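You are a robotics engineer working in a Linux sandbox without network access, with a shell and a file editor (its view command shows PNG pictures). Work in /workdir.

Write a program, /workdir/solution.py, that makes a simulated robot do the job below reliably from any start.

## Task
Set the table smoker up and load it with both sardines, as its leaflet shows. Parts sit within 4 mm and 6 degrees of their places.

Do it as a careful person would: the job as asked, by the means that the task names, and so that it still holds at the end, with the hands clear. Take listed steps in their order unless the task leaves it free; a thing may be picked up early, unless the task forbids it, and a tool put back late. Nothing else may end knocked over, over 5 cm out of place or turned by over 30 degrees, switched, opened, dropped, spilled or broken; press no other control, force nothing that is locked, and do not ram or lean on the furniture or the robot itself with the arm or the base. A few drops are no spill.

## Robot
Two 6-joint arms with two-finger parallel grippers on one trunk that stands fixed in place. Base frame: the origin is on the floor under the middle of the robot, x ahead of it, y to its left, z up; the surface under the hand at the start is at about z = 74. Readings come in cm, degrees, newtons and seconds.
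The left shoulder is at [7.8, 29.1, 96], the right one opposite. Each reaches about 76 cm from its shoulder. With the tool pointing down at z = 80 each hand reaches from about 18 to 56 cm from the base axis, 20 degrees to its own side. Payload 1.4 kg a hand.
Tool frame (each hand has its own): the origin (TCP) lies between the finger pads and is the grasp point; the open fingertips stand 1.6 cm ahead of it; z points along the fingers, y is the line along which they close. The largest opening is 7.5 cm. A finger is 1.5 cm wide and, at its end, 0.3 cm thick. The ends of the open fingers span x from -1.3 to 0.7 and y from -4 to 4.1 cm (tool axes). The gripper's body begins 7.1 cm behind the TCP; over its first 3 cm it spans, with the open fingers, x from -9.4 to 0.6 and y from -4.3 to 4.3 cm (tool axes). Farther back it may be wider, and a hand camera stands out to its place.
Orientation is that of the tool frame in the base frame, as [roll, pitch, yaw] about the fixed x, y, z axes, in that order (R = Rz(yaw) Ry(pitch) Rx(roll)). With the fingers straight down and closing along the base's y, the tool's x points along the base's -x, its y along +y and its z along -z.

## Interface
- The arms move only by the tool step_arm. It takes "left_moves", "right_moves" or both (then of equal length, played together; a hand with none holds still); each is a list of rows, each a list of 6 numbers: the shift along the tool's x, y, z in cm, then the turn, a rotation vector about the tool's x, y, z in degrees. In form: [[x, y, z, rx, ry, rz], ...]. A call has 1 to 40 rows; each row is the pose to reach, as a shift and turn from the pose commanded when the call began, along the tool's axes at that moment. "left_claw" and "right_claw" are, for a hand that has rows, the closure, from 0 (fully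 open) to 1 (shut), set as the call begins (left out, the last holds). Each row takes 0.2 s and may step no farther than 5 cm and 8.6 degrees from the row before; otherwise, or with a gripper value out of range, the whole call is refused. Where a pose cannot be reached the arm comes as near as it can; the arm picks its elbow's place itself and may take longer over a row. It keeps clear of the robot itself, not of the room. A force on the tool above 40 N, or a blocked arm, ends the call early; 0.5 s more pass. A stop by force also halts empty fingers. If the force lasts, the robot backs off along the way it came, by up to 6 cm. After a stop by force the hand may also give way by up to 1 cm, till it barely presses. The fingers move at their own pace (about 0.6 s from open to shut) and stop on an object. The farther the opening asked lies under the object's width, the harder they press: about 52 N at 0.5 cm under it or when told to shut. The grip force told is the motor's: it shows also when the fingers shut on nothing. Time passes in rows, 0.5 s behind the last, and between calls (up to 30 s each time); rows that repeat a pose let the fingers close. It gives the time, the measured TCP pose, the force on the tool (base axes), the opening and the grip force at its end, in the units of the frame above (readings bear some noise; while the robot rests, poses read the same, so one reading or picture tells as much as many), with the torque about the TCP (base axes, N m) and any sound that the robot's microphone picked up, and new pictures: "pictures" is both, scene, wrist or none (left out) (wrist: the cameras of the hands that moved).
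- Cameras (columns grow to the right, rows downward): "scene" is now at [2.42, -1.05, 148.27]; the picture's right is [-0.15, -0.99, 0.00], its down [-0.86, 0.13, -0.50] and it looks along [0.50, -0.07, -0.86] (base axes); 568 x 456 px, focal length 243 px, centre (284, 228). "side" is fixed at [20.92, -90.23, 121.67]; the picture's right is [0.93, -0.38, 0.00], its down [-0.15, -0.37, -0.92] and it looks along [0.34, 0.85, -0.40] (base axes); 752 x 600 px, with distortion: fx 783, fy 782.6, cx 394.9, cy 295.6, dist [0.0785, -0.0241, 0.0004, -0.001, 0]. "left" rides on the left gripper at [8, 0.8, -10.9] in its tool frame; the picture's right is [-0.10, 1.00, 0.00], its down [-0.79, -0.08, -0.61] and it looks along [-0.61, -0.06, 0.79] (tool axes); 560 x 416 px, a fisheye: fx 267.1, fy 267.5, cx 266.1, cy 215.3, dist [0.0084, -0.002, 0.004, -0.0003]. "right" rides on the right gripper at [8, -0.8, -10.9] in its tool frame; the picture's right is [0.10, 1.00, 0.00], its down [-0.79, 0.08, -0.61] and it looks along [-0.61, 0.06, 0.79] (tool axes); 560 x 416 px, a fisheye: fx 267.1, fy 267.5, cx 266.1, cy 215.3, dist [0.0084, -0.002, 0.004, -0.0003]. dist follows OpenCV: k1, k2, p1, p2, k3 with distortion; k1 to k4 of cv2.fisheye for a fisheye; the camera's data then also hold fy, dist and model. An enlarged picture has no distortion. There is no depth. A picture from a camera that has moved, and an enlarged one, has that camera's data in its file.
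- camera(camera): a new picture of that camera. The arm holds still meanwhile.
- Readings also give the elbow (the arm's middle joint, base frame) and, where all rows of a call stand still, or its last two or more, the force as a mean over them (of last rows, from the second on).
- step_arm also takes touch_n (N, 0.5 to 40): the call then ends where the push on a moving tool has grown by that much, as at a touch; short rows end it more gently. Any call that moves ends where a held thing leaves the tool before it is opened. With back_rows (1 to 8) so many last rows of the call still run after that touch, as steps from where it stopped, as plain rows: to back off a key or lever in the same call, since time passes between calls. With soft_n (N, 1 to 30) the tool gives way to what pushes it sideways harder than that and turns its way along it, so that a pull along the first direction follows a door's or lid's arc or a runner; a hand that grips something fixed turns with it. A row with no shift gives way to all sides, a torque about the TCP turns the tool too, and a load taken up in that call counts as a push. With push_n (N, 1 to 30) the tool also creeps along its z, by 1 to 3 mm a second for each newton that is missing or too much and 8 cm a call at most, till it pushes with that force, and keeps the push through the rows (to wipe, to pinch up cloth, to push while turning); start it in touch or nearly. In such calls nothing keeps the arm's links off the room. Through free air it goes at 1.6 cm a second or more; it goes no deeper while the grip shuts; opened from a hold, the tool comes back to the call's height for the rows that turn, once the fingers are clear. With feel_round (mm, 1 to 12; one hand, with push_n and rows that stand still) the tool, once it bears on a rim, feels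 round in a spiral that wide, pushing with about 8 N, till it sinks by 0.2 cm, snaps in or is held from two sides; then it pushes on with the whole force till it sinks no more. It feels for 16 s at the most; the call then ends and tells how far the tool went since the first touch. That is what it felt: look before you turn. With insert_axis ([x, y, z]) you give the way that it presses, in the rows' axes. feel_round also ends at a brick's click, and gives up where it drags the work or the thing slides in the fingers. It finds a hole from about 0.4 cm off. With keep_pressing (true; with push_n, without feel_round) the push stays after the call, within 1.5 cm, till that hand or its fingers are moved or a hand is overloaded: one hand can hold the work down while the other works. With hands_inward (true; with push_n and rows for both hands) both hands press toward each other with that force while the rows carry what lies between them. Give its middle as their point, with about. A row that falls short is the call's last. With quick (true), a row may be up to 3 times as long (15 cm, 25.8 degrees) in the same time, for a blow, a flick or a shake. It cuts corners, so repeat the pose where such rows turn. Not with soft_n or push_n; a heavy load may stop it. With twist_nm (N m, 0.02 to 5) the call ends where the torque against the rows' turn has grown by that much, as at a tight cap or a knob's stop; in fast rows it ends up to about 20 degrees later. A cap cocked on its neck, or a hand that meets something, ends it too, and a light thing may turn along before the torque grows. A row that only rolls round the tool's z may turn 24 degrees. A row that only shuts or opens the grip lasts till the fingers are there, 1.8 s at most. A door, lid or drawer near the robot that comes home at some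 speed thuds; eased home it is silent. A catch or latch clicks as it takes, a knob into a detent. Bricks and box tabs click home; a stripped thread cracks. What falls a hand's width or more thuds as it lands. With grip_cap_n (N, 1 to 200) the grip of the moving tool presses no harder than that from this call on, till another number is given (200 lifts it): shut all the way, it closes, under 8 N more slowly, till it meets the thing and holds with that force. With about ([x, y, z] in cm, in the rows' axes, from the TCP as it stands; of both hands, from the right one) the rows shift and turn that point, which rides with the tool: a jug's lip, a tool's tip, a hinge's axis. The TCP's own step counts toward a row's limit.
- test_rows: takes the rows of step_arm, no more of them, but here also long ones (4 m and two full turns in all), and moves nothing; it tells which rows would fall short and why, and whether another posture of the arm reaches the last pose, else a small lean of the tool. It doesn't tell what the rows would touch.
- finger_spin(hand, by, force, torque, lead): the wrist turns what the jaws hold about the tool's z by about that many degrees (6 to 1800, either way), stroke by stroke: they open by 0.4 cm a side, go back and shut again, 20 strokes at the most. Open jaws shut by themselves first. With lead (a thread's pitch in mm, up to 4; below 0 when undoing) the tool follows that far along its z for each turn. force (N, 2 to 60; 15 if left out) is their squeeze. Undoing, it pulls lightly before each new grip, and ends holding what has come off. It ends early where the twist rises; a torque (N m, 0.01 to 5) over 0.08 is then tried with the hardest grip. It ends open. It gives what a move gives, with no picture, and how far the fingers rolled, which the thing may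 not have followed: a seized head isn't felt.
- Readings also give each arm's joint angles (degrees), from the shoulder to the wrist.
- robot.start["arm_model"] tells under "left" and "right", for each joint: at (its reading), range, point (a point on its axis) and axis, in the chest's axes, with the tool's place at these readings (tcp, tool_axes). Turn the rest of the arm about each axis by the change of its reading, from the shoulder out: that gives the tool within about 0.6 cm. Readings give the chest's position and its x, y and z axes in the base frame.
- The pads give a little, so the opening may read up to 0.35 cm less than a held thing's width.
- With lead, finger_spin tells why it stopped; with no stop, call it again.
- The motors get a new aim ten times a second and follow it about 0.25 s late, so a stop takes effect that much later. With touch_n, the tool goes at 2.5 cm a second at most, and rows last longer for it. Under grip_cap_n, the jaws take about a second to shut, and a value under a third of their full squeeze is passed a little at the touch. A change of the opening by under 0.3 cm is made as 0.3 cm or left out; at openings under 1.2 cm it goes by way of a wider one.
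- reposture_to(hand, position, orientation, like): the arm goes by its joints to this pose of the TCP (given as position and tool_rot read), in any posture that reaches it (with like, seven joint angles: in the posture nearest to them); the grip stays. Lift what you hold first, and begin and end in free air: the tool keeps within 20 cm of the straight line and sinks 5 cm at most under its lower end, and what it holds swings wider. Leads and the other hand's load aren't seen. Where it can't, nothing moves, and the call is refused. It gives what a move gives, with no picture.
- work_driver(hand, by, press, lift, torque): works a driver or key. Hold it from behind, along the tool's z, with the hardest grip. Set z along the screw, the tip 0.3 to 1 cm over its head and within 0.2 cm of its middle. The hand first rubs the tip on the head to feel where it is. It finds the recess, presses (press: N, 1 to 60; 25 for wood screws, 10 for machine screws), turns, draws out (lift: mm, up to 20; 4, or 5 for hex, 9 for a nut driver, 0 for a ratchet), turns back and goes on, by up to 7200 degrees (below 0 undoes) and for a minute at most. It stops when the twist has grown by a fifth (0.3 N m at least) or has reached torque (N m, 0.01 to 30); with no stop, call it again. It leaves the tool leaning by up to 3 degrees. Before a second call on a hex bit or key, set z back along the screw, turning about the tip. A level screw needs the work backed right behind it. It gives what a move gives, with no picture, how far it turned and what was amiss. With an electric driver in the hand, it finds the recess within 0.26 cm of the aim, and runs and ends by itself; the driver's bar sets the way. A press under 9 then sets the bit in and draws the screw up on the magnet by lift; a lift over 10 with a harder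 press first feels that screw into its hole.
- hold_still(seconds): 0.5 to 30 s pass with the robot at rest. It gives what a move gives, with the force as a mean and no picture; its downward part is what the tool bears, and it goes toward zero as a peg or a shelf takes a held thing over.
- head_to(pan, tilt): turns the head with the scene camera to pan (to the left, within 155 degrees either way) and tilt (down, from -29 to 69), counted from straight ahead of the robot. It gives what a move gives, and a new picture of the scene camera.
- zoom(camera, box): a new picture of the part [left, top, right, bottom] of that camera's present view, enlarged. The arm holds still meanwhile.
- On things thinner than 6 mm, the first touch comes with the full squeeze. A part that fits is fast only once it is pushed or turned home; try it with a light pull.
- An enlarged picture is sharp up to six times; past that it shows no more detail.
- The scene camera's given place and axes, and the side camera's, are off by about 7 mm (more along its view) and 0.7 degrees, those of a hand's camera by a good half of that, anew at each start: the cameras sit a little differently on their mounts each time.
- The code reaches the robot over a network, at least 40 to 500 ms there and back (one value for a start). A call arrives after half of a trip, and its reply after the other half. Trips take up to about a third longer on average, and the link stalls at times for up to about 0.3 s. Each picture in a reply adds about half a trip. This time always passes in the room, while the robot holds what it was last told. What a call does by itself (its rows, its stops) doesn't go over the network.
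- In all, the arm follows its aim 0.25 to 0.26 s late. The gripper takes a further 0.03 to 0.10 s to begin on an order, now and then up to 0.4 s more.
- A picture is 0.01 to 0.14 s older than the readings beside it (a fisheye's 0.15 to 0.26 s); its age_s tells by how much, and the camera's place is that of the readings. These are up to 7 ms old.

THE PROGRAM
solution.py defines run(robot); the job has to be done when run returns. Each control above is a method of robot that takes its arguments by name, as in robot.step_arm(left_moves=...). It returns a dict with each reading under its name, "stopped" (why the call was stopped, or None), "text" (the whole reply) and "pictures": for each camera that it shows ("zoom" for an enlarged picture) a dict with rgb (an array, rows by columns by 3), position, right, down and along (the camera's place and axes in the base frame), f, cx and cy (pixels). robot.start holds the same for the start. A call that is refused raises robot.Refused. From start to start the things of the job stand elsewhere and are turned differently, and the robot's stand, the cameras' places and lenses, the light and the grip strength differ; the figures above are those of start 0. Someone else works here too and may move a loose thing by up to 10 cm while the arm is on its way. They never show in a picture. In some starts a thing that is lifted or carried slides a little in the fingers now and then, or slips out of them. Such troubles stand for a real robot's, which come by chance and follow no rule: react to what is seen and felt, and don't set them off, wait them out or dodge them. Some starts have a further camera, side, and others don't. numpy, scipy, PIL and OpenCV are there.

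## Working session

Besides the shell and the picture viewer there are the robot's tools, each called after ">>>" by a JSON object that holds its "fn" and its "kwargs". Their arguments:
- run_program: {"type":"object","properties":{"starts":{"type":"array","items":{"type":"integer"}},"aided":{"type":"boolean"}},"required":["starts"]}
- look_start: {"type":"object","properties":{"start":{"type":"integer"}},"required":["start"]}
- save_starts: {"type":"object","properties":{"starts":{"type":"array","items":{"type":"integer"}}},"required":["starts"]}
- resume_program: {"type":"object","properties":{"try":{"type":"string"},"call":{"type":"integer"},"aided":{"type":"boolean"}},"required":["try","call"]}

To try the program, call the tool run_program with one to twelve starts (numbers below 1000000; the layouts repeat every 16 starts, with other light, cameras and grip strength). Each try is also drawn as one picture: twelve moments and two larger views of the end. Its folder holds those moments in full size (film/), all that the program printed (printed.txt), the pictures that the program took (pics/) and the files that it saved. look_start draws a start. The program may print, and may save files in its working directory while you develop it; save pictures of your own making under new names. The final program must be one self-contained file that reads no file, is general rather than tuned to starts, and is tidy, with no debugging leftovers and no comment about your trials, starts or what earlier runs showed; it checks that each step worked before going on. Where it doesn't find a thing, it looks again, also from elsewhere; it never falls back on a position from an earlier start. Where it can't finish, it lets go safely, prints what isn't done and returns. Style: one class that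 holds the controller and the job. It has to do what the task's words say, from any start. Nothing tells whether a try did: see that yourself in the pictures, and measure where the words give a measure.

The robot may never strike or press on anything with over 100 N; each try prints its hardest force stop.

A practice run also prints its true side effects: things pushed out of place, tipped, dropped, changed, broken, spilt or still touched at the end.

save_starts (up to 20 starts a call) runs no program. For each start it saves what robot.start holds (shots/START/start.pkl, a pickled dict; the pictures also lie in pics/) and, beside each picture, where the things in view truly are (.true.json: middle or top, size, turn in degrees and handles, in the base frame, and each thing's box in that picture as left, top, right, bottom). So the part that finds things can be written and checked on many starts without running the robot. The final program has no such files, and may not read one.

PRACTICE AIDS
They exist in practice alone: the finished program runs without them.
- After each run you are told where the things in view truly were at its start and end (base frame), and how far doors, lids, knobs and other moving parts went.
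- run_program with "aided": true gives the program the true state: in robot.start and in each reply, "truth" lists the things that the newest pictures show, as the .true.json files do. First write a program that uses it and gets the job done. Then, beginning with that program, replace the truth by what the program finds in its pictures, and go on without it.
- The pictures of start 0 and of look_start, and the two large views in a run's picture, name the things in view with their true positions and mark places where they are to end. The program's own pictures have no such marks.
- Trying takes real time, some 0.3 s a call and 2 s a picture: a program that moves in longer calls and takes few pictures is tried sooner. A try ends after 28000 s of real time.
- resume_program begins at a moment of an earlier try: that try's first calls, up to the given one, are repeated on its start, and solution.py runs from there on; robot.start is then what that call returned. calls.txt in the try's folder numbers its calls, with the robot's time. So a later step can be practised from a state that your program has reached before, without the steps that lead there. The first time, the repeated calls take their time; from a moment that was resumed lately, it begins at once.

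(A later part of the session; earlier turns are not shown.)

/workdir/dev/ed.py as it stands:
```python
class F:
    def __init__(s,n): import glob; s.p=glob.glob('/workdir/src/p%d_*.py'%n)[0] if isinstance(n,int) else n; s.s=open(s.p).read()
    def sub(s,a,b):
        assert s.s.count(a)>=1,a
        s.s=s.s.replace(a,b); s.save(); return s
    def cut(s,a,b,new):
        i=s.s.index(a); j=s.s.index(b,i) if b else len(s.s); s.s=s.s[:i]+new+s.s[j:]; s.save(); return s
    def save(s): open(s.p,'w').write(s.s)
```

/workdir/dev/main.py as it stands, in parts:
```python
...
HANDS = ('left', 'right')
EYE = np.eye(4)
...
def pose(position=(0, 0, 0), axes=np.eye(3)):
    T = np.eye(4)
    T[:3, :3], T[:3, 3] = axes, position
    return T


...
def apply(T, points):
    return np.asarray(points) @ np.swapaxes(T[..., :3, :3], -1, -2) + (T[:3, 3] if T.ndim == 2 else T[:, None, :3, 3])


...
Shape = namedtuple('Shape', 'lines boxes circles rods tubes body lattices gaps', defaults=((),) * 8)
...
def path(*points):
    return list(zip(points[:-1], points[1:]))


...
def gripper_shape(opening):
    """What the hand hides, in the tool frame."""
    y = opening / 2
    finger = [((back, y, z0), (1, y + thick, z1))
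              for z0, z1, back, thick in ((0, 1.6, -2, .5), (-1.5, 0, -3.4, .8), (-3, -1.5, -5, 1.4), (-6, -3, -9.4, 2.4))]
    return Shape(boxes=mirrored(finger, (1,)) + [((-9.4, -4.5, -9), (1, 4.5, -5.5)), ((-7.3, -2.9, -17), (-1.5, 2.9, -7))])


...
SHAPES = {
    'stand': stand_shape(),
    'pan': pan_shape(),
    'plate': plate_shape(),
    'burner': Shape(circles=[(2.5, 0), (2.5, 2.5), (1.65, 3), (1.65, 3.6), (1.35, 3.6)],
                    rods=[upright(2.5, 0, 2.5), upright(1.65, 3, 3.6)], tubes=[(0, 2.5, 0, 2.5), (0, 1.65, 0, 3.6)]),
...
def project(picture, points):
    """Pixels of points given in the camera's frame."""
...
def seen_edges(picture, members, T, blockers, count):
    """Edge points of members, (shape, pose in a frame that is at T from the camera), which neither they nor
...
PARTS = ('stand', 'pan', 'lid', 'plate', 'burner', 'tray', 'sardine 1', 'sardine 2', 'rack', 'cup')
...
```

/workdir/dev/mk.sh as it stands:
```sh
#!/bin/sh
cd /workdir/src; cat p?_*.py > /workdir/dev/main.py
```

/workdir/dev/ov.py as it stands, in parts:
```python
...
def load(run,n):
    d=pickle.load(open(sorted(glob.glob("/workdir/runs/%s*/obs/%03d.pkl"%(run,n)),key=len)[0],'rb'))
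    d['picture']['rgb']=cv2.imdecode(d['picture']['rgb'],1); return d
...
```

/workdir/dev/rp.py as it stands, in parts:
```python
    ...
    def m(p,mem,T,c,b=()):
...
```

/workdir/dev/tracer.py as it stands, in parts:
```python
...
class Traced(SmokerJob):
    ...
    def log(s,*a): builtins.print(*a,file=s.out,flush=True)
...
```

```bash
cd /workdir; cat dev/tracer.py | head -150; cat dev/wrapper.py; cat dev/tr.sh; ls runs/025_start47; ls runs/025_start47/pics | wc -l
```

```text
"""development wrapper: logs what main.SmokerJob does into trace.txt and a tape for replay"""
import main, pickle, time, traceback, os, builtins
from main import *
np.set_printoptions(linewidth=220,suppress=True)
NAME={'smoker stand':'stand','spirit burner':'burner','smoke pan':'pan','wood chip cup':'cup','drip plate':'plate','wire rack':'rack','smoker lid':'lid','sardine tray':'tray','sardine':'sardine'}
MID={'stand':3.7,'burner':1.8,'pan':3.9,'cup':1,'plate':1.7,'rack':1.5,'sardine':.8,'lid':1.9,'tray':.45}
def f(a,n=2): return '['+' '.join('%.*f'%(n,v) for v in np.ravel(a)).replace('0.','.') +']' if n==2 and np.abs(a).max()<9.9 else '['+' '.join('%.*f'%(n,v) for v in np.ravel(a))+']'
def six(d): return f(d[:3])+f(np.degrees(d[3:]),1)
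def lean(g): return -round(np.degrees(np.arctan2(g.pose[2,0],-g.pose[2,2])))
def centre(s,n): return apply(s.world(n),[0,0,MID[kind(n)]])
def true_of(s,truth,n):
    c=[t for t in truth or () if NAME.get(t['name'])==kind(n)]
    if not c: return None
    t=min(c,key=lambda t:np.linalg.norm(t['centre']-centre(s,n)))
    return t if kind(n)!='sardine' or np.linalg.norm(t['centre']-centre(s,n))<4 else None
def rel_error(s,truth,a,b):
    """error of a's place relative to b, in b's axes, and of the relative yaw; true relative place"""
    A,B=true_of(s,truth,a),true_of(s,truth,b)
    if not A or not B: return None
    tr=flat(yaw=-B['yaw'])[:3,:3]@(np.array(A['centre'])-B['centre']); e=flat(yaw=-heading(s.world(b)))[:3,:3]@(centre(s,a)-centre(s,b))
    if abs((B['yaw']-heading(s.world(b))+180)%360-180)>90: tr=tr*[-1,-1,1]
    y=((heading(s.world(a))-heading(s.world(b)))-(A['yaw']-B['yaw'])+90)%180-90
    return np.r_[e-tr,y*(kind(a) not in ROUND)],np.r_[tr[:2],tr[2]+MID[kind(b)]-MID[kind(a)]-SEATS[kind(a)].height,((A['yaw']-B['yaw']+90)%180-90)*(kind(a) not in ROUND),A.get('tilt',0)]
class Traced(SmokerJob):
    def __init__(s,robot):
        s.out=open('trace.txt','w'); s.n=0; s.t0=time.time(); s.clock=0; s.moves=[]; s.events=[]; s.truth=None; s.tape=[]; s.jumps=[]; s.inobs=False; s.trims=0; s.depth=0
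        main.print=lambda *a:(s.log('TROUBLE',' '.join(map(str,a))[:90]),s.events.append((round(s.clock),' '.join(map(str,a)).replace('hand was stopped: stopped in row','').replace('the ','')[:46])))
        super().__init__(robot)
    def log(s,*a): builtins.print(*a,file=s.out,flush=True)
    def taped(s,op,*a,fn=None):
        if not s.depth: s.tape.append((op,a,dict(unsure=set(s.unsure),lost=set(s.lost),given_scene=s.given.get('scene'),known=set(s.local),done=list(s.done))))
        s.depth+=1
        try: return fn()
        finally: s.depth-=1
    def note(s,r):
        s.clock=r.get('clock',s.clock); s.reply=r; s.truth=r.get('truth',s.truth)
        odd={k:v for k,v in r.items() if 'reach' in k or 'sound' in k or 'heard' in k or 'micro' in k}
        if odd: s.log('  !!',odd)
        return s.taped('note',{k:v for k,v in r.items() if k not in('pictures','text','truth','arm_model')},fn=lambda:SmokerJob.note(s,r))
    def put(s,name,parent,T,c):
        old=s.relative(parent,name)[0] if name in s.local and name in PARTS and not (parent and name in s.chain(parent)) else None
        s.taped('put',name,parent,T,c,old,fn=lambda:SmokerJob.put(s,name,parent,T,c))
    def lay_flat(s,*a): s.taped('lay_flat',*a,fn=lambda:SmokerJob.lay_flat(s,*a))
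    def doubt(s,name,c):
        if s.inobs and np.any(c): s.jumps.append(name)
        s.taped('doubt',name,c,fn=lambda:SmokerJob.doubt(s,name,c))
    def look(s,hand,*focus):
        r=s.robot.camera(camera=hand); s.truth=r.get('truth',s.truth)
        return s.observe(hand+' camera',r['pictures'][hand],focus)
    def enlarge(s,points):
        z=s.robot.zoom
        class R:
            def zoom(_,**k):
                r=z(**k); s.truth=r.get('truth',s.truth); return r
        keep,s.robot=s.robot,R()
        try: return super().enlarge(points)
        finally: s.robot=keep
    def observe(s,camera,picture,focus):
        s.n+=1; before={n:s.world(n) for n in s.local}; s.jumps=[]; s.inobs=True
        state=pickle.dumps({k:getattr(s,k) for k in('parent','local','given','covariance','opening','unsure','done','lost')})
        sh=s.taped('observe',camera,s.n,focus,s.truth,fn=lambda:SmokerJob.observe(s,camera,picture,focus)); s.inobs=False
        os.makedirs('obs',exist_ok=True)
        pickle.dump(dict(camera=camera,picture={k:(v if k!='rgb' else cv2.imencode('.png',v)[1]) for k,v in picture.items()},focus=focus,state=state,after={n:inv(s.world(camera))@s.world(n) for n in s.local},opening=dict(s.opening)),open('obs/%03d.pkl'%s.n,'wb'))
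        h=camera.split()[0]
        txt=' '.join('%s%s%s%.0f'%(n[:3]+n[-1]*(' ' in n),'J'*(n in s.jumps),'*' if n in focus else ' ',100*v*LEAST_SHARE[kind(n)]) for n,v in sh.items() if n in focus or v<.6)
        mv=' '.join(six(between(inv(before[camera])@before[n],inv(s.world(camera))@s.world(n))) for n in focus[:1] if n in s.local)
        e=rel_error(s,s.truth,*focus[:2]) if len(focus)>=2 and h=='scene' else None
        s.log('   #%d %s %s %s'%(s.n,h[0],txt+' handJ*'*any(x in s.jumps for x in HANDS),mv),'err'+f(e[0][:3])+'%.1f'%e[0][3] if e else '')
        return sh
    def drive(s,hand,route):
        q0=joints(hand,s.given[hand])[:6]
        super().drive(hand,route)
        q1=joints(hand,s.given[hand])[:6]; e=between(forward(hand,route[-1]),s.given[hand])
        s.moves.append(dict(hand=hand,q0=q0,route=np.array(route),q1=q1,aim=joints(hand,s.command[hand])[:6],free=not getattr(s,'low',0),load=[n for n in PARTS if n in s.local and s.parent[n]==hand],sag=s.sag(hand,q1),F=s.reply.get(hand+'_wrist_force'),lag=s.lag[hand].copy()))
        s.log('     drive' if len(route)==3 else '  move',hand[0],len(route),'dq',f(route[-1]-q0,1),'qerr',f(q1-route[-1],1),'err',f(e[:3]),'F',f(s.reply[hand+'_wrist_force'],0))
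    def state(s,frame,points,goal):
        m=s.miss(frame,points,goal); return '%s side %.2f z%s'%(f(m.mean(0)[:2]),np.linalg.norm(m[:,:2],axis=1).max(),f([-m[:,2].max(),-m[:,2].min()]))
    def trim(s,frame,points,goal,w):
        s.trims+=1; r=super().trim(frame,points,goal,w); s.log('      ->',s.state(frame,points,goal),'' if r else 'stall'); return r
    def steer(s,frame,points,goal,watch,a):
        t=s.trims; super().steer(frame,points,goal,watch,a); s.log(' steer',frame,s.trims-t,s.state(frame,points,goal()))
    def lower(s,frame,points,above,level,a):
        t=s.trims; s.low=1
        try: h=super().lower(frame,points,above,level,a)
        finally: s.low=0
        s.log(' lower',frame,'%.1f'%level,s.trims-t,s.state(frame,points,above(level)),'F',f(s.reply[s.holder(frame)+'_wrist_force'],0)); return h
    def relax(s,hand,lag):
        super().relax(hand,lag); s.log(' relax',hand)
    def grip(s,hand,opening,*a):
        super().grip(hand,opening,*a); s.log('  grip',hand,'%.1f'%opening,'->',s.opening[hand],s.reply[hand+'_grip_force'])
    def pick(s,name,hand,grasp):
        s.log('PICK',name,hand,'lean',lean(grasp),f(grasp.pose[:3,3],1),'side %.0f'%heading(s.world(name)@grasp.pose),'t=%.0f'%s.clock)
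        return super().pick(name,hand,grasp)
    def seat(s,place,far):
        goal=s.world(SEATS[kind(s.hold.name)].support)@place
        s.log('SEAT',s.hold.name,'far' if far else 'NEAR',f(goal[:3,3],1),'strain %.1f'%strain(s.hold.hand,goal@inv(s.local[s.hold.name])))
        if not far: s.events.append((round(s.clock),'reseat '+s.hold.name))
        return super().seat(place,far)
    def put_down(s,goal):
        s.log('PUT',s.hold.name,f(goal[:3,3],1),'%.0f'%heading(goal)); s.events.append((round(s.clock),'put '+s.hold.name))
        return super().put_down(goal)
    def drop(s):
        z=s.world(s.hold.name)[2,3]; super().drop(); s.log('DROP',s.hold.name,'from %.1f'%z,f(s.world(s.hold.name)[:3,3],1))
    def arrange(s):
        a=s.world('stand'); r=super().arrange()
        if r: s.log('ARRANGED',f(a[:2,3],1),'%.0f'%heading(a),'->',f(s.world('stand')[:2,3],1),'%.0f'%heading(s.world('stand')))
        return r
    def to_do(s):
        r=super().to_do()
        return [] if os.path.exists('/workdir/dev/limit') and len(s.done)>=int(open('/workdir/dev/limit').read()) and not s.lost else r
    def take_stock(s):
        super().take_stock()
        bad=[]
        for n in PARTS:
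            t=true_of(s,s.truth,n)
            if t and np.linalg.norm((centre(s,n)-t['centre'])[:2])>2.5: bad.append(n)
        if bad: s.log('WRONG',bad)
    def seated(s,name):
        r=super().seated(name); e=rel_error(s,s.truth,name,SEATS[kind(name)].support)
        if (name in s.done)!=r or (not r and s.offset(name)[0]<3): s.log('SEATED' if r else 'UNSEATED',name,f(s.offset(name)),'true '+f(e[1],1)+' err'+f(e[0]) if e else '')
        return r
    def find(s):
        names=[n for n in PARTS if n in s.lost]
        try: super().find()
        finally: s.log('FOUND',' '.join('%s%s%.0f'%(n[:3],f(s.world(n)[:2,3],0),heading(s.world(n))) for n in names if n not in s.lost),'missing',s.lost or '')
def run(robot):
    for h in HANDS:
        if h not in robot.start.setdefault('pictures',{}): robot.start['pictures'][h]=robot.camera(camera=h)['pictures'][h]
    j=Traced(robot)
    if os.path.exists('/workdir/dev/inject.pkl'):
        for k,v in pickle.loads(pickle.load(open('/workdir/dev/inject.pkl','rb'))['state']).items():
            if k in('parent','local','covariance','unsure','done','lost'): setattr(j,k,v)
    try: j.run()
    except Exception:
        j.log(traceback.format_exc()); print(traceback.format_exc()[-400:])
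    j.log('END')
    pickle.dump(j.moves,open('moves.pkl','wb')); pickle.dump((j.tape,{h:j.given[h+' camera'] for h in HANDS}),open('tape.pkl','wb'))
    print('done',len(j.done),'looks',j.n,'real %.0f'%(time.time()-j.t0),j.events)
import sys; sys.path.insert(0,'/workdir/dev')
from tracer import run
#!/bin/sh
# tr.sh run level [from-pattern] [lines]; level 0: steps, 1: +steer/lower, 2: +looks/moves, 3: all
case $2 in 0) F='^[A-Z]\|^  !!';; 1) F='^[^ ]\|^ [^ ]\|^  !!\|J\*';; 2) F='^ \{0,3\}[^ ]';; *) F='.';; esac
awk -v p="${3:-FOUND}" 'index($0,p){f=1} f' $(ls -d /workdir/runs/$1* | head -1)/trace.txt | grep "$F" | cut -c1-170 | head -${4:-90}
calls.txt
film
film.png
moves.pkl
obs
pics
printed.txt
solution.py
tape.pkl
trace.txt
654
```

```bash
cd /workdir; cat dev/t_cup.py; sh dev/tr.sh 025_start47 0 FOUND 70 | cut -c1-150; cat dev/ov.py
```

```text
from tracer import *
from ov import load
from rp import job
import glob,json,main,sys
from PIL import Image
def pic(path):
    p=json.load(open(path)); p['rgb']=np.array(Image.open(path[:-5]+'.png').convert('RGB')); return p
if __name__=='__main__':
  for R in sorted(glob.glob('/workdir/runs/02[05]*'))[::1]:
    R=os.path.basename(R); t=open('/workdir/runs/%s/trace.txt'%R).read().split('FOUND')[0]
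    n=int([l for l in t.split('\n') if ' s cup*' in l][0].split()[0][1:])
    d=load(R,n); j=job(d); T=j.world('cup'); del j.local['cup'],j.parent['cup']
    pics=[pic(p) for p in sorted(glob.glob('/workdir/runs/%s/pics/*zoom.json'%R))[:2]]
    eye=j.world('scene'); out=[]
    for p,r in zip(pics,HALVES):
        e=with_edges(p); view,above=from_above(p,eye,r); mem=j.members('cup')
        for C in candidates(view,above,r,mem,TABLE,.4,[0]):
            m=match(e,mem,inv(eye)@C,turned(spread((.5,.5,.05),(.3,.3,0))+spread(.3,.3),inv(eye)))
            W=eye@m.pose; out.append((round(m.share*100),'TRUE' if np.linalg.norm(W[:2,3]-T[:2,3])<1 else ','.join(j.underneath(W))[:5] or '%.0f,%.0f'%tuple(W[:2,3])))
    print(R,sorted(out)[::-1][:5])
FOUND sta[55 1]0 pan[53 24]88 lid[34 25]87 pla[55 -25]98 bur[44 -12]0 tra[33 5]90 sar[36 5]-90 sar[30 5]-90 rac[37 -30]115 cup[32 -11]0 missing 
PICK burner left lean 30 [-0.3 0.2 2.9] side 150 t=4
SEAT burner far [54.8 1.4 74.6] strain 0.0
SEATED burner [.08 .01 .06 .00] true [0.0 0.1 0.0 0.0 0.0] err[-.00 -.02 -.01 -.00]
PICK stand right lean 30 [-0.5 -0.1 2.3] side -165 t=120
ARRANGED [54.9 1.4] 0 -> [45.1 -5.8] 74
PICK pan left lean 25 [0.1 5.7 7.1] side 88 t=224
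SEAT pan far [45.5 -6.4 80.2] strain 0.0
SEATED pan [.12 .01 .19 .01] true [-0.1 -0.0 -0.0 0.0 0.0] err[.04 -.06 .01 .01]
PICK cup right lean 15 [0.1 -0.1 2.5] side -60 t=363
SEAT cup far [45.5 -6.5 80.5] strain 0.0
DROP cup from 90.7 [32.2 -11.0 74.1]
TROUBLE the right hand was stopped: stopped in row 12 (right hand): the held thing left the tool; 
FOUND cup[39 -5]0 missing 
PICK cup right lean -5 [-0.2 0.1 2.4] side -31 t=443
TROUBLE the right hand was stopped: stopped in row 6 (right hand): the force on the tool passed it
PICK cup right lean -5 [-0.2 0.1 2.4] side -31 t=488
TROUBLE the right hand was stopped: stopped in row 6 (right hand): the force on the tool passed it
PICK cup right lean -5 [-0.2 0.1 2.4] side -31 t=529
TROUBLE the right hand was stopped: stopped in row 6 (right hand): the force on the tool passed it
PICK cup right lean -5 [-0.2 0.1 2.4] side -31 t=571
TROUBLE the right hand was stopped: stopped in row 6 (right hand): the force on the tool passed it
PICK cup right lean -5 [-0.2 0.1 2.4] side -31 t=612
TROUBLE the right hand was stopped: stopped in row 6 (right hand): the force on the tool passed it
PICK cup right lean -5 [-0.2 0.1 2.4] side -31 t=652
TROUBLE the right hand was stopped: stopped in row 40 (right hand): the force on the tool passed i
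PICK cup right lean -5 [-0.2 0.1 2.4] side -31 t=688
TROUBLE the right hand was stopped: stopped in row 6 (right hand): the force on the tool passed it
PICK cup right lean -5 [-0.2 0.1 2.4] side -31 t=728
TROUBLE the right hand was stopped: stopped in row 6 (right hand): the force on the tool passed it
PICK cup right lean -5 [-0.2 0.1 2.4] side -31 t=768
TROUBLE the right hand was stopped: stopped in row 6 (right hand): the force on the tool passed it
PICK cup right lean -5 [-0.2 0.1 2.4] side -31 t=807
TROUBLE the right hand was stopped: stopped in row 39 (right hand): the force on the tool passed i
PICK cup right lean -5 [-0.2 0.1 2.4] side -31 t=840
TROUBLE the right hand was stopped: stopped in row 6 (right hand): the force on the tool passed it
TROUBLE the right hand was stopped: stopped in row 15 (right hand): the force on the tool passed i
PICK cup right lean -5 [-0.2 0.1 2.4] side -31 t=883
TROUBLE the right hand was stopped: stopped in row 7 (right hand): the force on the tool passed it
PICK cup right lean -5 [-0.2 0.1 2.4] side -31 t=923
TROUBLE the right hand was stopped: stopped in row 7 (right hand): the force on the tool passed it
PICK cup right lean 40 [-0.5 0.1 2.5] side 164 t=964
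TROUBLE the right hand was stopped: stopped in row 29 (right hand): the force on the tool passed i
PICK cup right lean 40 [-0.5 0.1 2.5] side 164 t=988
TROUBLE the right hand was stopped: stopped in row 29 (right hand): the force on the tool passed i
PICK cup right lean 40 [-0.5 0.1 2.5] side 164 t=1010
TROUBLE the right hand was stopped: stopped in row 29 (right hand): the force on the tool passed i
PICK cup right lean 40 [-0.5 0.1 2.5] side 164 t=1031
TROUBLE the right hand was stopped: stopped in row 29 (right hand): the force on the tool passed i
PICK cup right lean 40 [-0.5 0.1 2.5] side 164 t=1052
SEAT cup far [46.0 -6.6 80.5] strain 0.0
SEATED cup [.08 .00 .08 .00] true [-0.0 -0.0 0.1 0.0 180.0] err[-.06 -.07 -.07 -.00]
PICK plate right lean 20 [-0.3 0.0 4.3] side -85 t=1180
SEAT plate far [45.9 -6.6 80.5] strain 0.0
SEATED plate [.13 .03 .01 .33] true [0.1 0.0 0.1 0.0 0.0] err[-.03 .08 -.04 .33]
PICK rack right lean 15 [0.1 0.0 2.7] side 115 t=1308
SEAT rack far [45.9 -6.5 84.2] strain 0.0
SEATED rack [.13 .01 .11 .02] true [0.1 0.1 0.0 0.0 0.0] err[.01 -.02 .01 -.02]
PICK sardine 1 right lean 25 [-0.9 0.0 1.9] side -90 t=1402
SEAT sardine 1 far [48.6 -7.3 84.6] strain 0.0
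SEATED sardine 1 [.11 .02 .04 .99] true [-0.0 -2.7 0.0 1.0 0.0] err[-.04 -.02 .02 -.01]
PICK sardine 2 right lean 15 [-1.1 0.0 1.9] side -90 t=1494
SEAT sardine 2 far [43.1 -5.8 84.6] strain 0.0
SEATED sardine 2 [.14 .00 .05 .66] true [-0.1 2.7 0.0 -1.0 0.0] err[.01 .04 -.01 .34]
PICK lid left lean 30 [0.1 0.2 3.4] side 146 t=1603
SEAT lid far [45.8 -6.5 87.3] strain 0.1
SEATED lid [.06 .01 .38 .13] true [-0.2 -0.1 0.1 0.0 0.0] err[.14 .03 -.04 .13]
TROUBLE The smoker is set up and loaded.
END
"""ov.py run out n1 n2 ... : overlays of fitted poses on logged pictures"""
import sys,glob,pickle
from main import *
def load(run,n):
    d=pickle.load(open(sorted(glob.glob("/workdir/runs/%s*/obs/%03d.pkl"%(run,n)),key=len)[0],'rb'))
    d['picture']['rgb']=cv2.imdecode(d['picture']['rgb'],1); return d
COL=[(255,0,0),(0,255,0),(0,255,255),(255,255,0),(255,0,255),(255,128,0)]
def draw(d,k=1.,raw=False):
    p=d['picture']; im=cv2.resize(p['rgb'],None,fx=k,fy=k,interpolation=cv2.INTER_CUBIC)
    A=d['after']
    if not raw:
      for i,n in enumerate(x for x in A if x in PARTS):
        bl=[(SHAPES[kind(o)],A[o],-.02) for o in A if o in PARTS and o!=n]+[(gripper_shape(d['opening'][h]),A[h],.1) for h in HANDS]
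        pts=seen_edges(p,[(SHAPES[kind(n)],EYE)],A[n],bl,260)[0]
        for u,v in project(p,apply(A[n],pts)): cv2.circle(im,(int((u+.5)*k*4-2),int((v+.5)*k*4-2)),3,COL[i%6],-1,cv2.LINE_AA,2)
    return im
if __name__=='__main__':
    run,out=sys.argv[1:3]; ims=[]; k=1.; cols=2
    for a in sys.argv[3:]:
        if a[0]=='k': k=float(a[1:]); continue
        if a[0]=='c': cols=int(a[1:]); continue
        im=draw(load(run,int(a.strip('r'))),k,'r' in a); c=np.zeros((int(456*k),int(568*k),3),np.uint8); c[:im.shape[0],:im.shape[1]]=im[:c.shape[0],:c.shape[1]]
        cv2.putText(c,a,(4,16),0,.5,(255,255,0),1); ims.append(c)
    while len(ims)%cols: ims.append(0*ims[0])
    cv2.imwrite('/workdir/v/'+out,np.vstack([np.hstack(ims[i:i+cols]) for i in range(0,len(ims),cols)])[...,::-1])
```

```bash
cd /workdir; grep -n " s .*cup.\?\*" runs/025_start47/trace.txt | cut -c1-60 | awk '{print $2}' | tr '\n' ' '; echo; grep -n "FOUND\|SEATED cup" runs/025_start47/trace.txt | cut -c1-40;  grep -n " s .*cup.\?\*" runs/025_start47/trace.txt | cut -c1-70 | head -8
```

```text
#10 #81 #82 #88 #93 #98 #103 #108 #112 #117 #121 #126 #129 #133 #139 #147 #153 #158 #164 #170 #193 #194 
11:FOUND sta[55 1]0 pan[53 24]88 lid[34 
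298:FOUND cup[39 -5]0 missing 
555:SEATED cup [.08 .00 .08 .00] true [-
10:   #10 s cup*73 [.02 -.00 .01][0.0 0.0 -0.0] 
296:   #81 s cup*12 [.00 .00 .00][0.0 0.0 0.0] 
297:   #82 s cup*82 [.06 .06 .52][3.7 1.1 -0.7] 
309:   #88 s cup*80 [.00 .01 .01][-0.1 0.0 -0.0] 
319:   #93 s cup*80 [.00 .01 .00][-0.1 0.0 -0.0] 
329:   #98 s cup*80 [.00 .00 .00][-0.1 0.0 -0.0] 
339:   #103 s cup*80 [-.00 .00 -.00][-0.1 0.0 -0.0] 
349:   #108 s cup*79 [-.00 -.00 -.00][-0.1 0.0 -0.0] 
```

```bash
cd /workdir/dev; python ov.py 025_start47 a.png c3 k.8 10r 82r 193r
```

```text
(no output)
```

View /workdir/v/a.png

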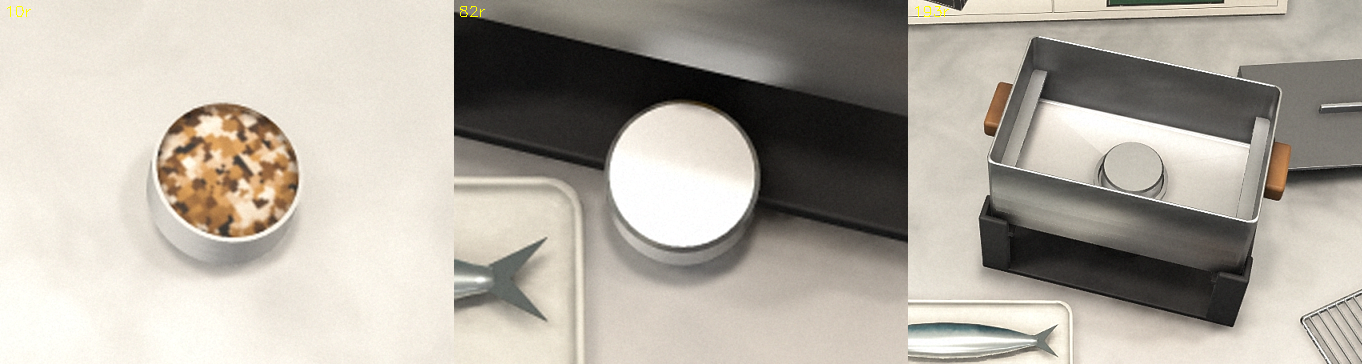

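```bash
cd /workdir/dev; cat > _e.py <<'EOF'
from ed import F
F(2).sub("""def kind(name):""", """CUP_ENDS = Shape(circles=[(r, z) for r in (.5, 1, 1.5) for z in (0, 2)], tubes=[(0, 2.25, 0, 2)])
CUP_OVER = pose((0, 0, 2), np.diag([1., -1, -1]))


def kind(name):""")
F(2).sub("""}


CUP_ENDS""", """}
CUP_ENDS""")
F(3).sub("""def from_above(""", """def is_edge_on(T):
    return abs(T[:3, 2] @ T[:3, 3]) < .25 * np.linalg.norm(T[:3, 3])


def speckle(picture, T, blockers):
    \"\"\"How much the colour varies on that end of a cup at T which the camera sees; None if too little of it shows.\"\"\"
    points = seen_edges(picture, [(CUP_ENDS, EYE)], T, blockers, 600)[0]
    if len(points) < 35 or is_edge_on(T):
        return None
    x, y = project(picture, apply(T, points)).round().astype(int).T
    red, _, blue = np.log(cv2.blur(picture['rgb'], (3, 3))[y, x] + 30.).T
    return np.ptp(np.percentile(red - blue, (25, 75)))


def from_above(""")
EOF
python _e.py; sh mk.sh; cat rp.py; cat > t_speck.py <<'EOF'
from tracer import *
from ov import load
import glob,re
out=[]
for R in sorted(glob.glob('/workdir/runs/02[0145]*')):
    t=open(R+'/trace.txt').read(); R=os.path.basename(R)
    ns=[(int(m[1]),m[2],int(m[3])) for m in re.finditer(r'#(\d+) (\w) .*?cupJ?\*(\d+)',t) if int(m[3])>60]
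    v={'s':[],'h':[]}
    for n,c,sh in ns:
        d=load(R,n); A=d['after']; st=pickle.loads(d['state'])
        if st['parent'].get('cup') in HANDS: continue
        bl=[(SHAPES[kind(o)],A[o],.08) for o in A if o in PARTS and o!='cup']+[(gripper_shape(d['opening'][h]),A[h],.15) for h in HANDS]
        s=speckle(d['picture'],A['cup'],bl)
        if s is not None: v['s' if c=='s' else 'h'].append(round(100*s))
    print(R,*('%s %s'%(k,sorted(x)[:4]+sorted(x)[4:][-4:]) for k,x in v.items()))
EOF
OMP_NUM_THREADS=1 python t_speck.py
```

```text
"""rp.py run n : replays one look, printing each match"""
import sys,pickle,main
from main import *
from ov import load
np.set_printoptions(precision=2,suppress=True,linewidth=200)
def job(d):
    j=SmokerJob.__new__(SmokerJob); j.__dict__.update(pickle.loads(d['state']))
    frames=('scene','left','right','left camera','right camera')+PARTS
    j.slot={n:slice(6*i,6*i+6) for i,n in enumerate(frames)}; return j
if __name__=='__main__':
  for n in sys.argv[2:]:
    d=load(sys.argv[1],int(n)); j=job(d); m0=main.match; f0=j.fit; cur=[None]; ims=[]
    def fit(camera,picture,members,suspects): cur[0]=members; return f0(camera,picture,members,suspects)
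    def m(p,mem,T,c,b=()):
        r=m0(p,mem,T,c,b); e=between(T,r.pose); e=np.r_[T[:3,:3].T@e[:3],np.degrees(T[:3,:3].T@e[3:])]
        print(n,cur[0],'sd',np.sqrt(np.diag(c))[:3],'share %.2f score %.2f n %d'%(r.share,r.score,r.count),e)
        if cur[0]==['pan'] and mem[0][0] is SHAPES['pan']:
            im=cv2.resize(p['rgb'],None,fx=1.3,fy=1.3); pts,ways,num=seen_edges(p,mem,r.pose,b,600)
            px,no,sl=linearised(p,r.pose,pts,ways); off,w=edge_offsets(p,px,no,2)
            for (u,v),o,k in zip(px,off,num): cv2.circle(im,(int((u+.5)*1.3),int((v+.5)*1.3)),1,(0,0,255) if k<0 else (0,255,0) if abs(o)<1.5 else (255,0,0),-1)
            ims.append(im)
        return r
    main.match=m; j.fit=fit
    print(j.observe(d['camera'],d['picture'],d['focus'])); main.match=m0
    if ims: cv2.imwrite('/workdir/v/rp%s.png'%n,np.hstack(ims[:2])[...,::-1])
020_start36 s [27, 27, 30] h [17, 17, 18, 18, 19]
020_start37 s [25, 25, 28] h [16, 19, 20]
020_start38 s [25, 25, 31] h [19, 20, 22]
020_start39 s [23, 24, 34] h [14, 15, 16, 20, 21]
020_start40 s [28] h [14, 17, 18]
020_start41 s [24, 26, 34] h [12, 16, 17, 18, 19]
020_start42 s [25, 28, 29] h [16, 16, 20, 20, 20]
020_start59 s [29] h []
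021_start38 s [22, 24, 31] h [16, 16, 17, 19, 20]
021_start57 s [28] h []
021_start58 s [30] h []
021_start59 s [30, 30, 30] h [16, 19, 19, 21, 21]
021_start75 s [22, 22, 27] h [15, 16, 19, 19, 20]
021_start91 s [25, 25, 28] h [15, 19, 20, 20, 20]Traceback (most recent call last):
  File "/workdir/dev/t_speck.py", line 6, in <module>
    t=open(R+'/trace.txt').read(); R=os.path.basename(R)
      ~~~~^^^^^^^^^^^^^^^^
FileNotFoundError: [Errno 2] No such file or directory: '/workdir/runs/024_start107/trace.txt'
```

```bash
cd /workdir/dev; sed -i "s/02\[0145\]/025/" t_speck.py; OMP_NUM_THREADS=1 python t_speck.py; grep -l "cup" /workdir/runs/*/trace.txt | xargs grep -l "PICK cup .* lean \(-[4-8]0\|[6-9]5\)"
```

```text
025_start123 s [35, 36, 37] h [15, 19, 20, 20, 24]
025_start45 s [25, 27, 28, 30] h [14, 16, 17, 17, 18, 18, 19, 19]
025_start46 s [29] h []
025_start47 s [0, 1, 4, 4, 8, 8, 8, 30] h [0, 0, 0, 0, 2, 16, 21, 22]
025_start48 s [28, 29, 30] h [17, 20, 21, 25]
025_start49 s [26, 27, 30] h [10, 12, 13, 16, 19, 19]
025_start50 s [27, 28, 29] h [16, 19, 19]
025_start51 s [32] h []
025_start52 s [26, 29] h [17, 19, 19]
025_start73 s [22, 23, 31] h [17, 18, 18, 18, 18]
025_start74 s [25, 26, 30] h [14, 14, 16, 16, 21]
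/workdir/runs/025_start46/trace.txt
/workdir/runs/025_start51/trace.txt
```

```bash
cd /workdir/dev; cat > t_speck.py <<'EOF'
from tracer import *
from ov import load
import glob,re
out={}
for R in sorted(glob.glob('/workdir/runs/02[015]*')):
    t=open(R+'/trace.txt').read(); R=os.path.basename(R)
    ns=[(int(m[1]),m[2],int(m[3])) for m in re.finditer(r'#(\d+) (\w) .*?cupJ?\*(\d+)',t) if int(m[3])>60]
    for n,c,sh in ns:
        d=load(R,n); A=d['after']; st=pickle.loads(d['state']); p=d['picture']; T=A['cup']
        if st['parent'].get('cup') in HANDS: continue
        bl=[(SHAPES[kind(o)],A[o],.08) for o in A if o in PARTS and o!='cup']+[(gripper_shape(d['opening'][h]),A[h],.15) for h in HANDS]
        pts=seen_edges(p,[(CUP_ENDS,EYE)],T,bl,600)[0]
        if len(pts)<35: continue
        x,y=project(p,apply(T,pts)).round().astype(int).T
        L=np.log(cv2.blur(p['rgb'],(3,3))[y,x]+30.)
        out.setdefault((R=='025_start47' and n>80,c=='s'),[]).append([np.ptp(np.percentile(L[:,0]-L[:,2],(25,75))),np.median(np.abs(np.diff(L[:,2]))),np.median(np.abs(L[2:,2]-L[:-2,2])),np.median(L[:,0]-L[:,2])])
for k,v in out.items(): print(k,len(v)); print(np.percentile(v,(0,5,50,95,100),axis=0).T.round(3))
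EOF
OMP_NUM_THREADS=1 python t_speck.py
```

```text
(False, True) 79
[[0.007 0.01  0.265 0.337 0.368]
 [0.034 0.061 0.186 0.243 0.261]
 [0.032 0.073 0.29  0.366 0.397]
 [0.032 0.04  0.45  0.538 0.551]]
(False, False) 92
[[0.031 0.136 0.181 0.21  0.247]
 [0.062 0.108 0.167 0.207 0.227]
 [0.075 0.155 0.243 0.314 0.318]
 [0.109 0.319 0.4   0.498 0.564]]
(True, True) 20
[[0.004 0.005 0.073 0.078 0.08 ]
 [0.004 0.004 0.004 0.008 0.009]
 [0.004 0.004 0.007 0.011 0.017]
 [0.    0.    0.004 0.073 0.073]]
(True, False) 15
[[0.004 0.004 0.006 0.015 0.02 ]
 [0.017 0.022 0.028 0.034 0.035]
 [0.034 0.045 0.054 0.058 0.061]
 [0.035 0.036 0.038 0.112 0.116]]
```

```bash
cd /workdir/dev; cat >> t_speck.py <<'EOF'
EOF
sed -i 's/^for k,v in out.items.*//; s/^        out.setdefault.*/        m=np.median(np.abs(L[2:,2]-L[:-2,2]))\n        if (m<.17) != (R=="025_start47" and n>80): print(R,n,c,sh,len(pts),round(m,3))/' t_speck.py; OMP_NUM_THREADS=1 python t_speck.py
```

```text
020_start39 96 r 75 67 0.141
020_start40 80 r 70 67 0.124
021_start38 89 r 67 67 0.16
025_start45 68 r 65 67 0.165
025_start45 76 r 69 67 0.17
025_start46 12 s 74 71 0.101
025_start46 31 s 74 71 0.1
025_start46 45 s 77 71 0.09
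025_start46 57 s 77 71 0.074
025_start46 77 s 68 76 0.086
025_start46 80 l 70 60 0.075
025_start46 85 s 71 73 0.032
025_start46 91 s 71 77 0.085
025_start46 96 s 70 77 0.083
025_start46 101 s 70 77 0.074
025_start46 105 s 70 77 0.083
025_start46 109 s 70 77 0.065
025_start49 67 r 80 67 0.142
025_start49 69 r 84 67 0.148
025_start51 13 s 72 78 0.104
025_start51 32 s 72 76 0.089
025_start51 74 s 70 77 0.105
025_start51 81 s 70 77 0.097
025_start51 86 s 70 77 0.098
025_start51 93 s 70 75 0.033
025_start51 98 s 70 75 0.035
```

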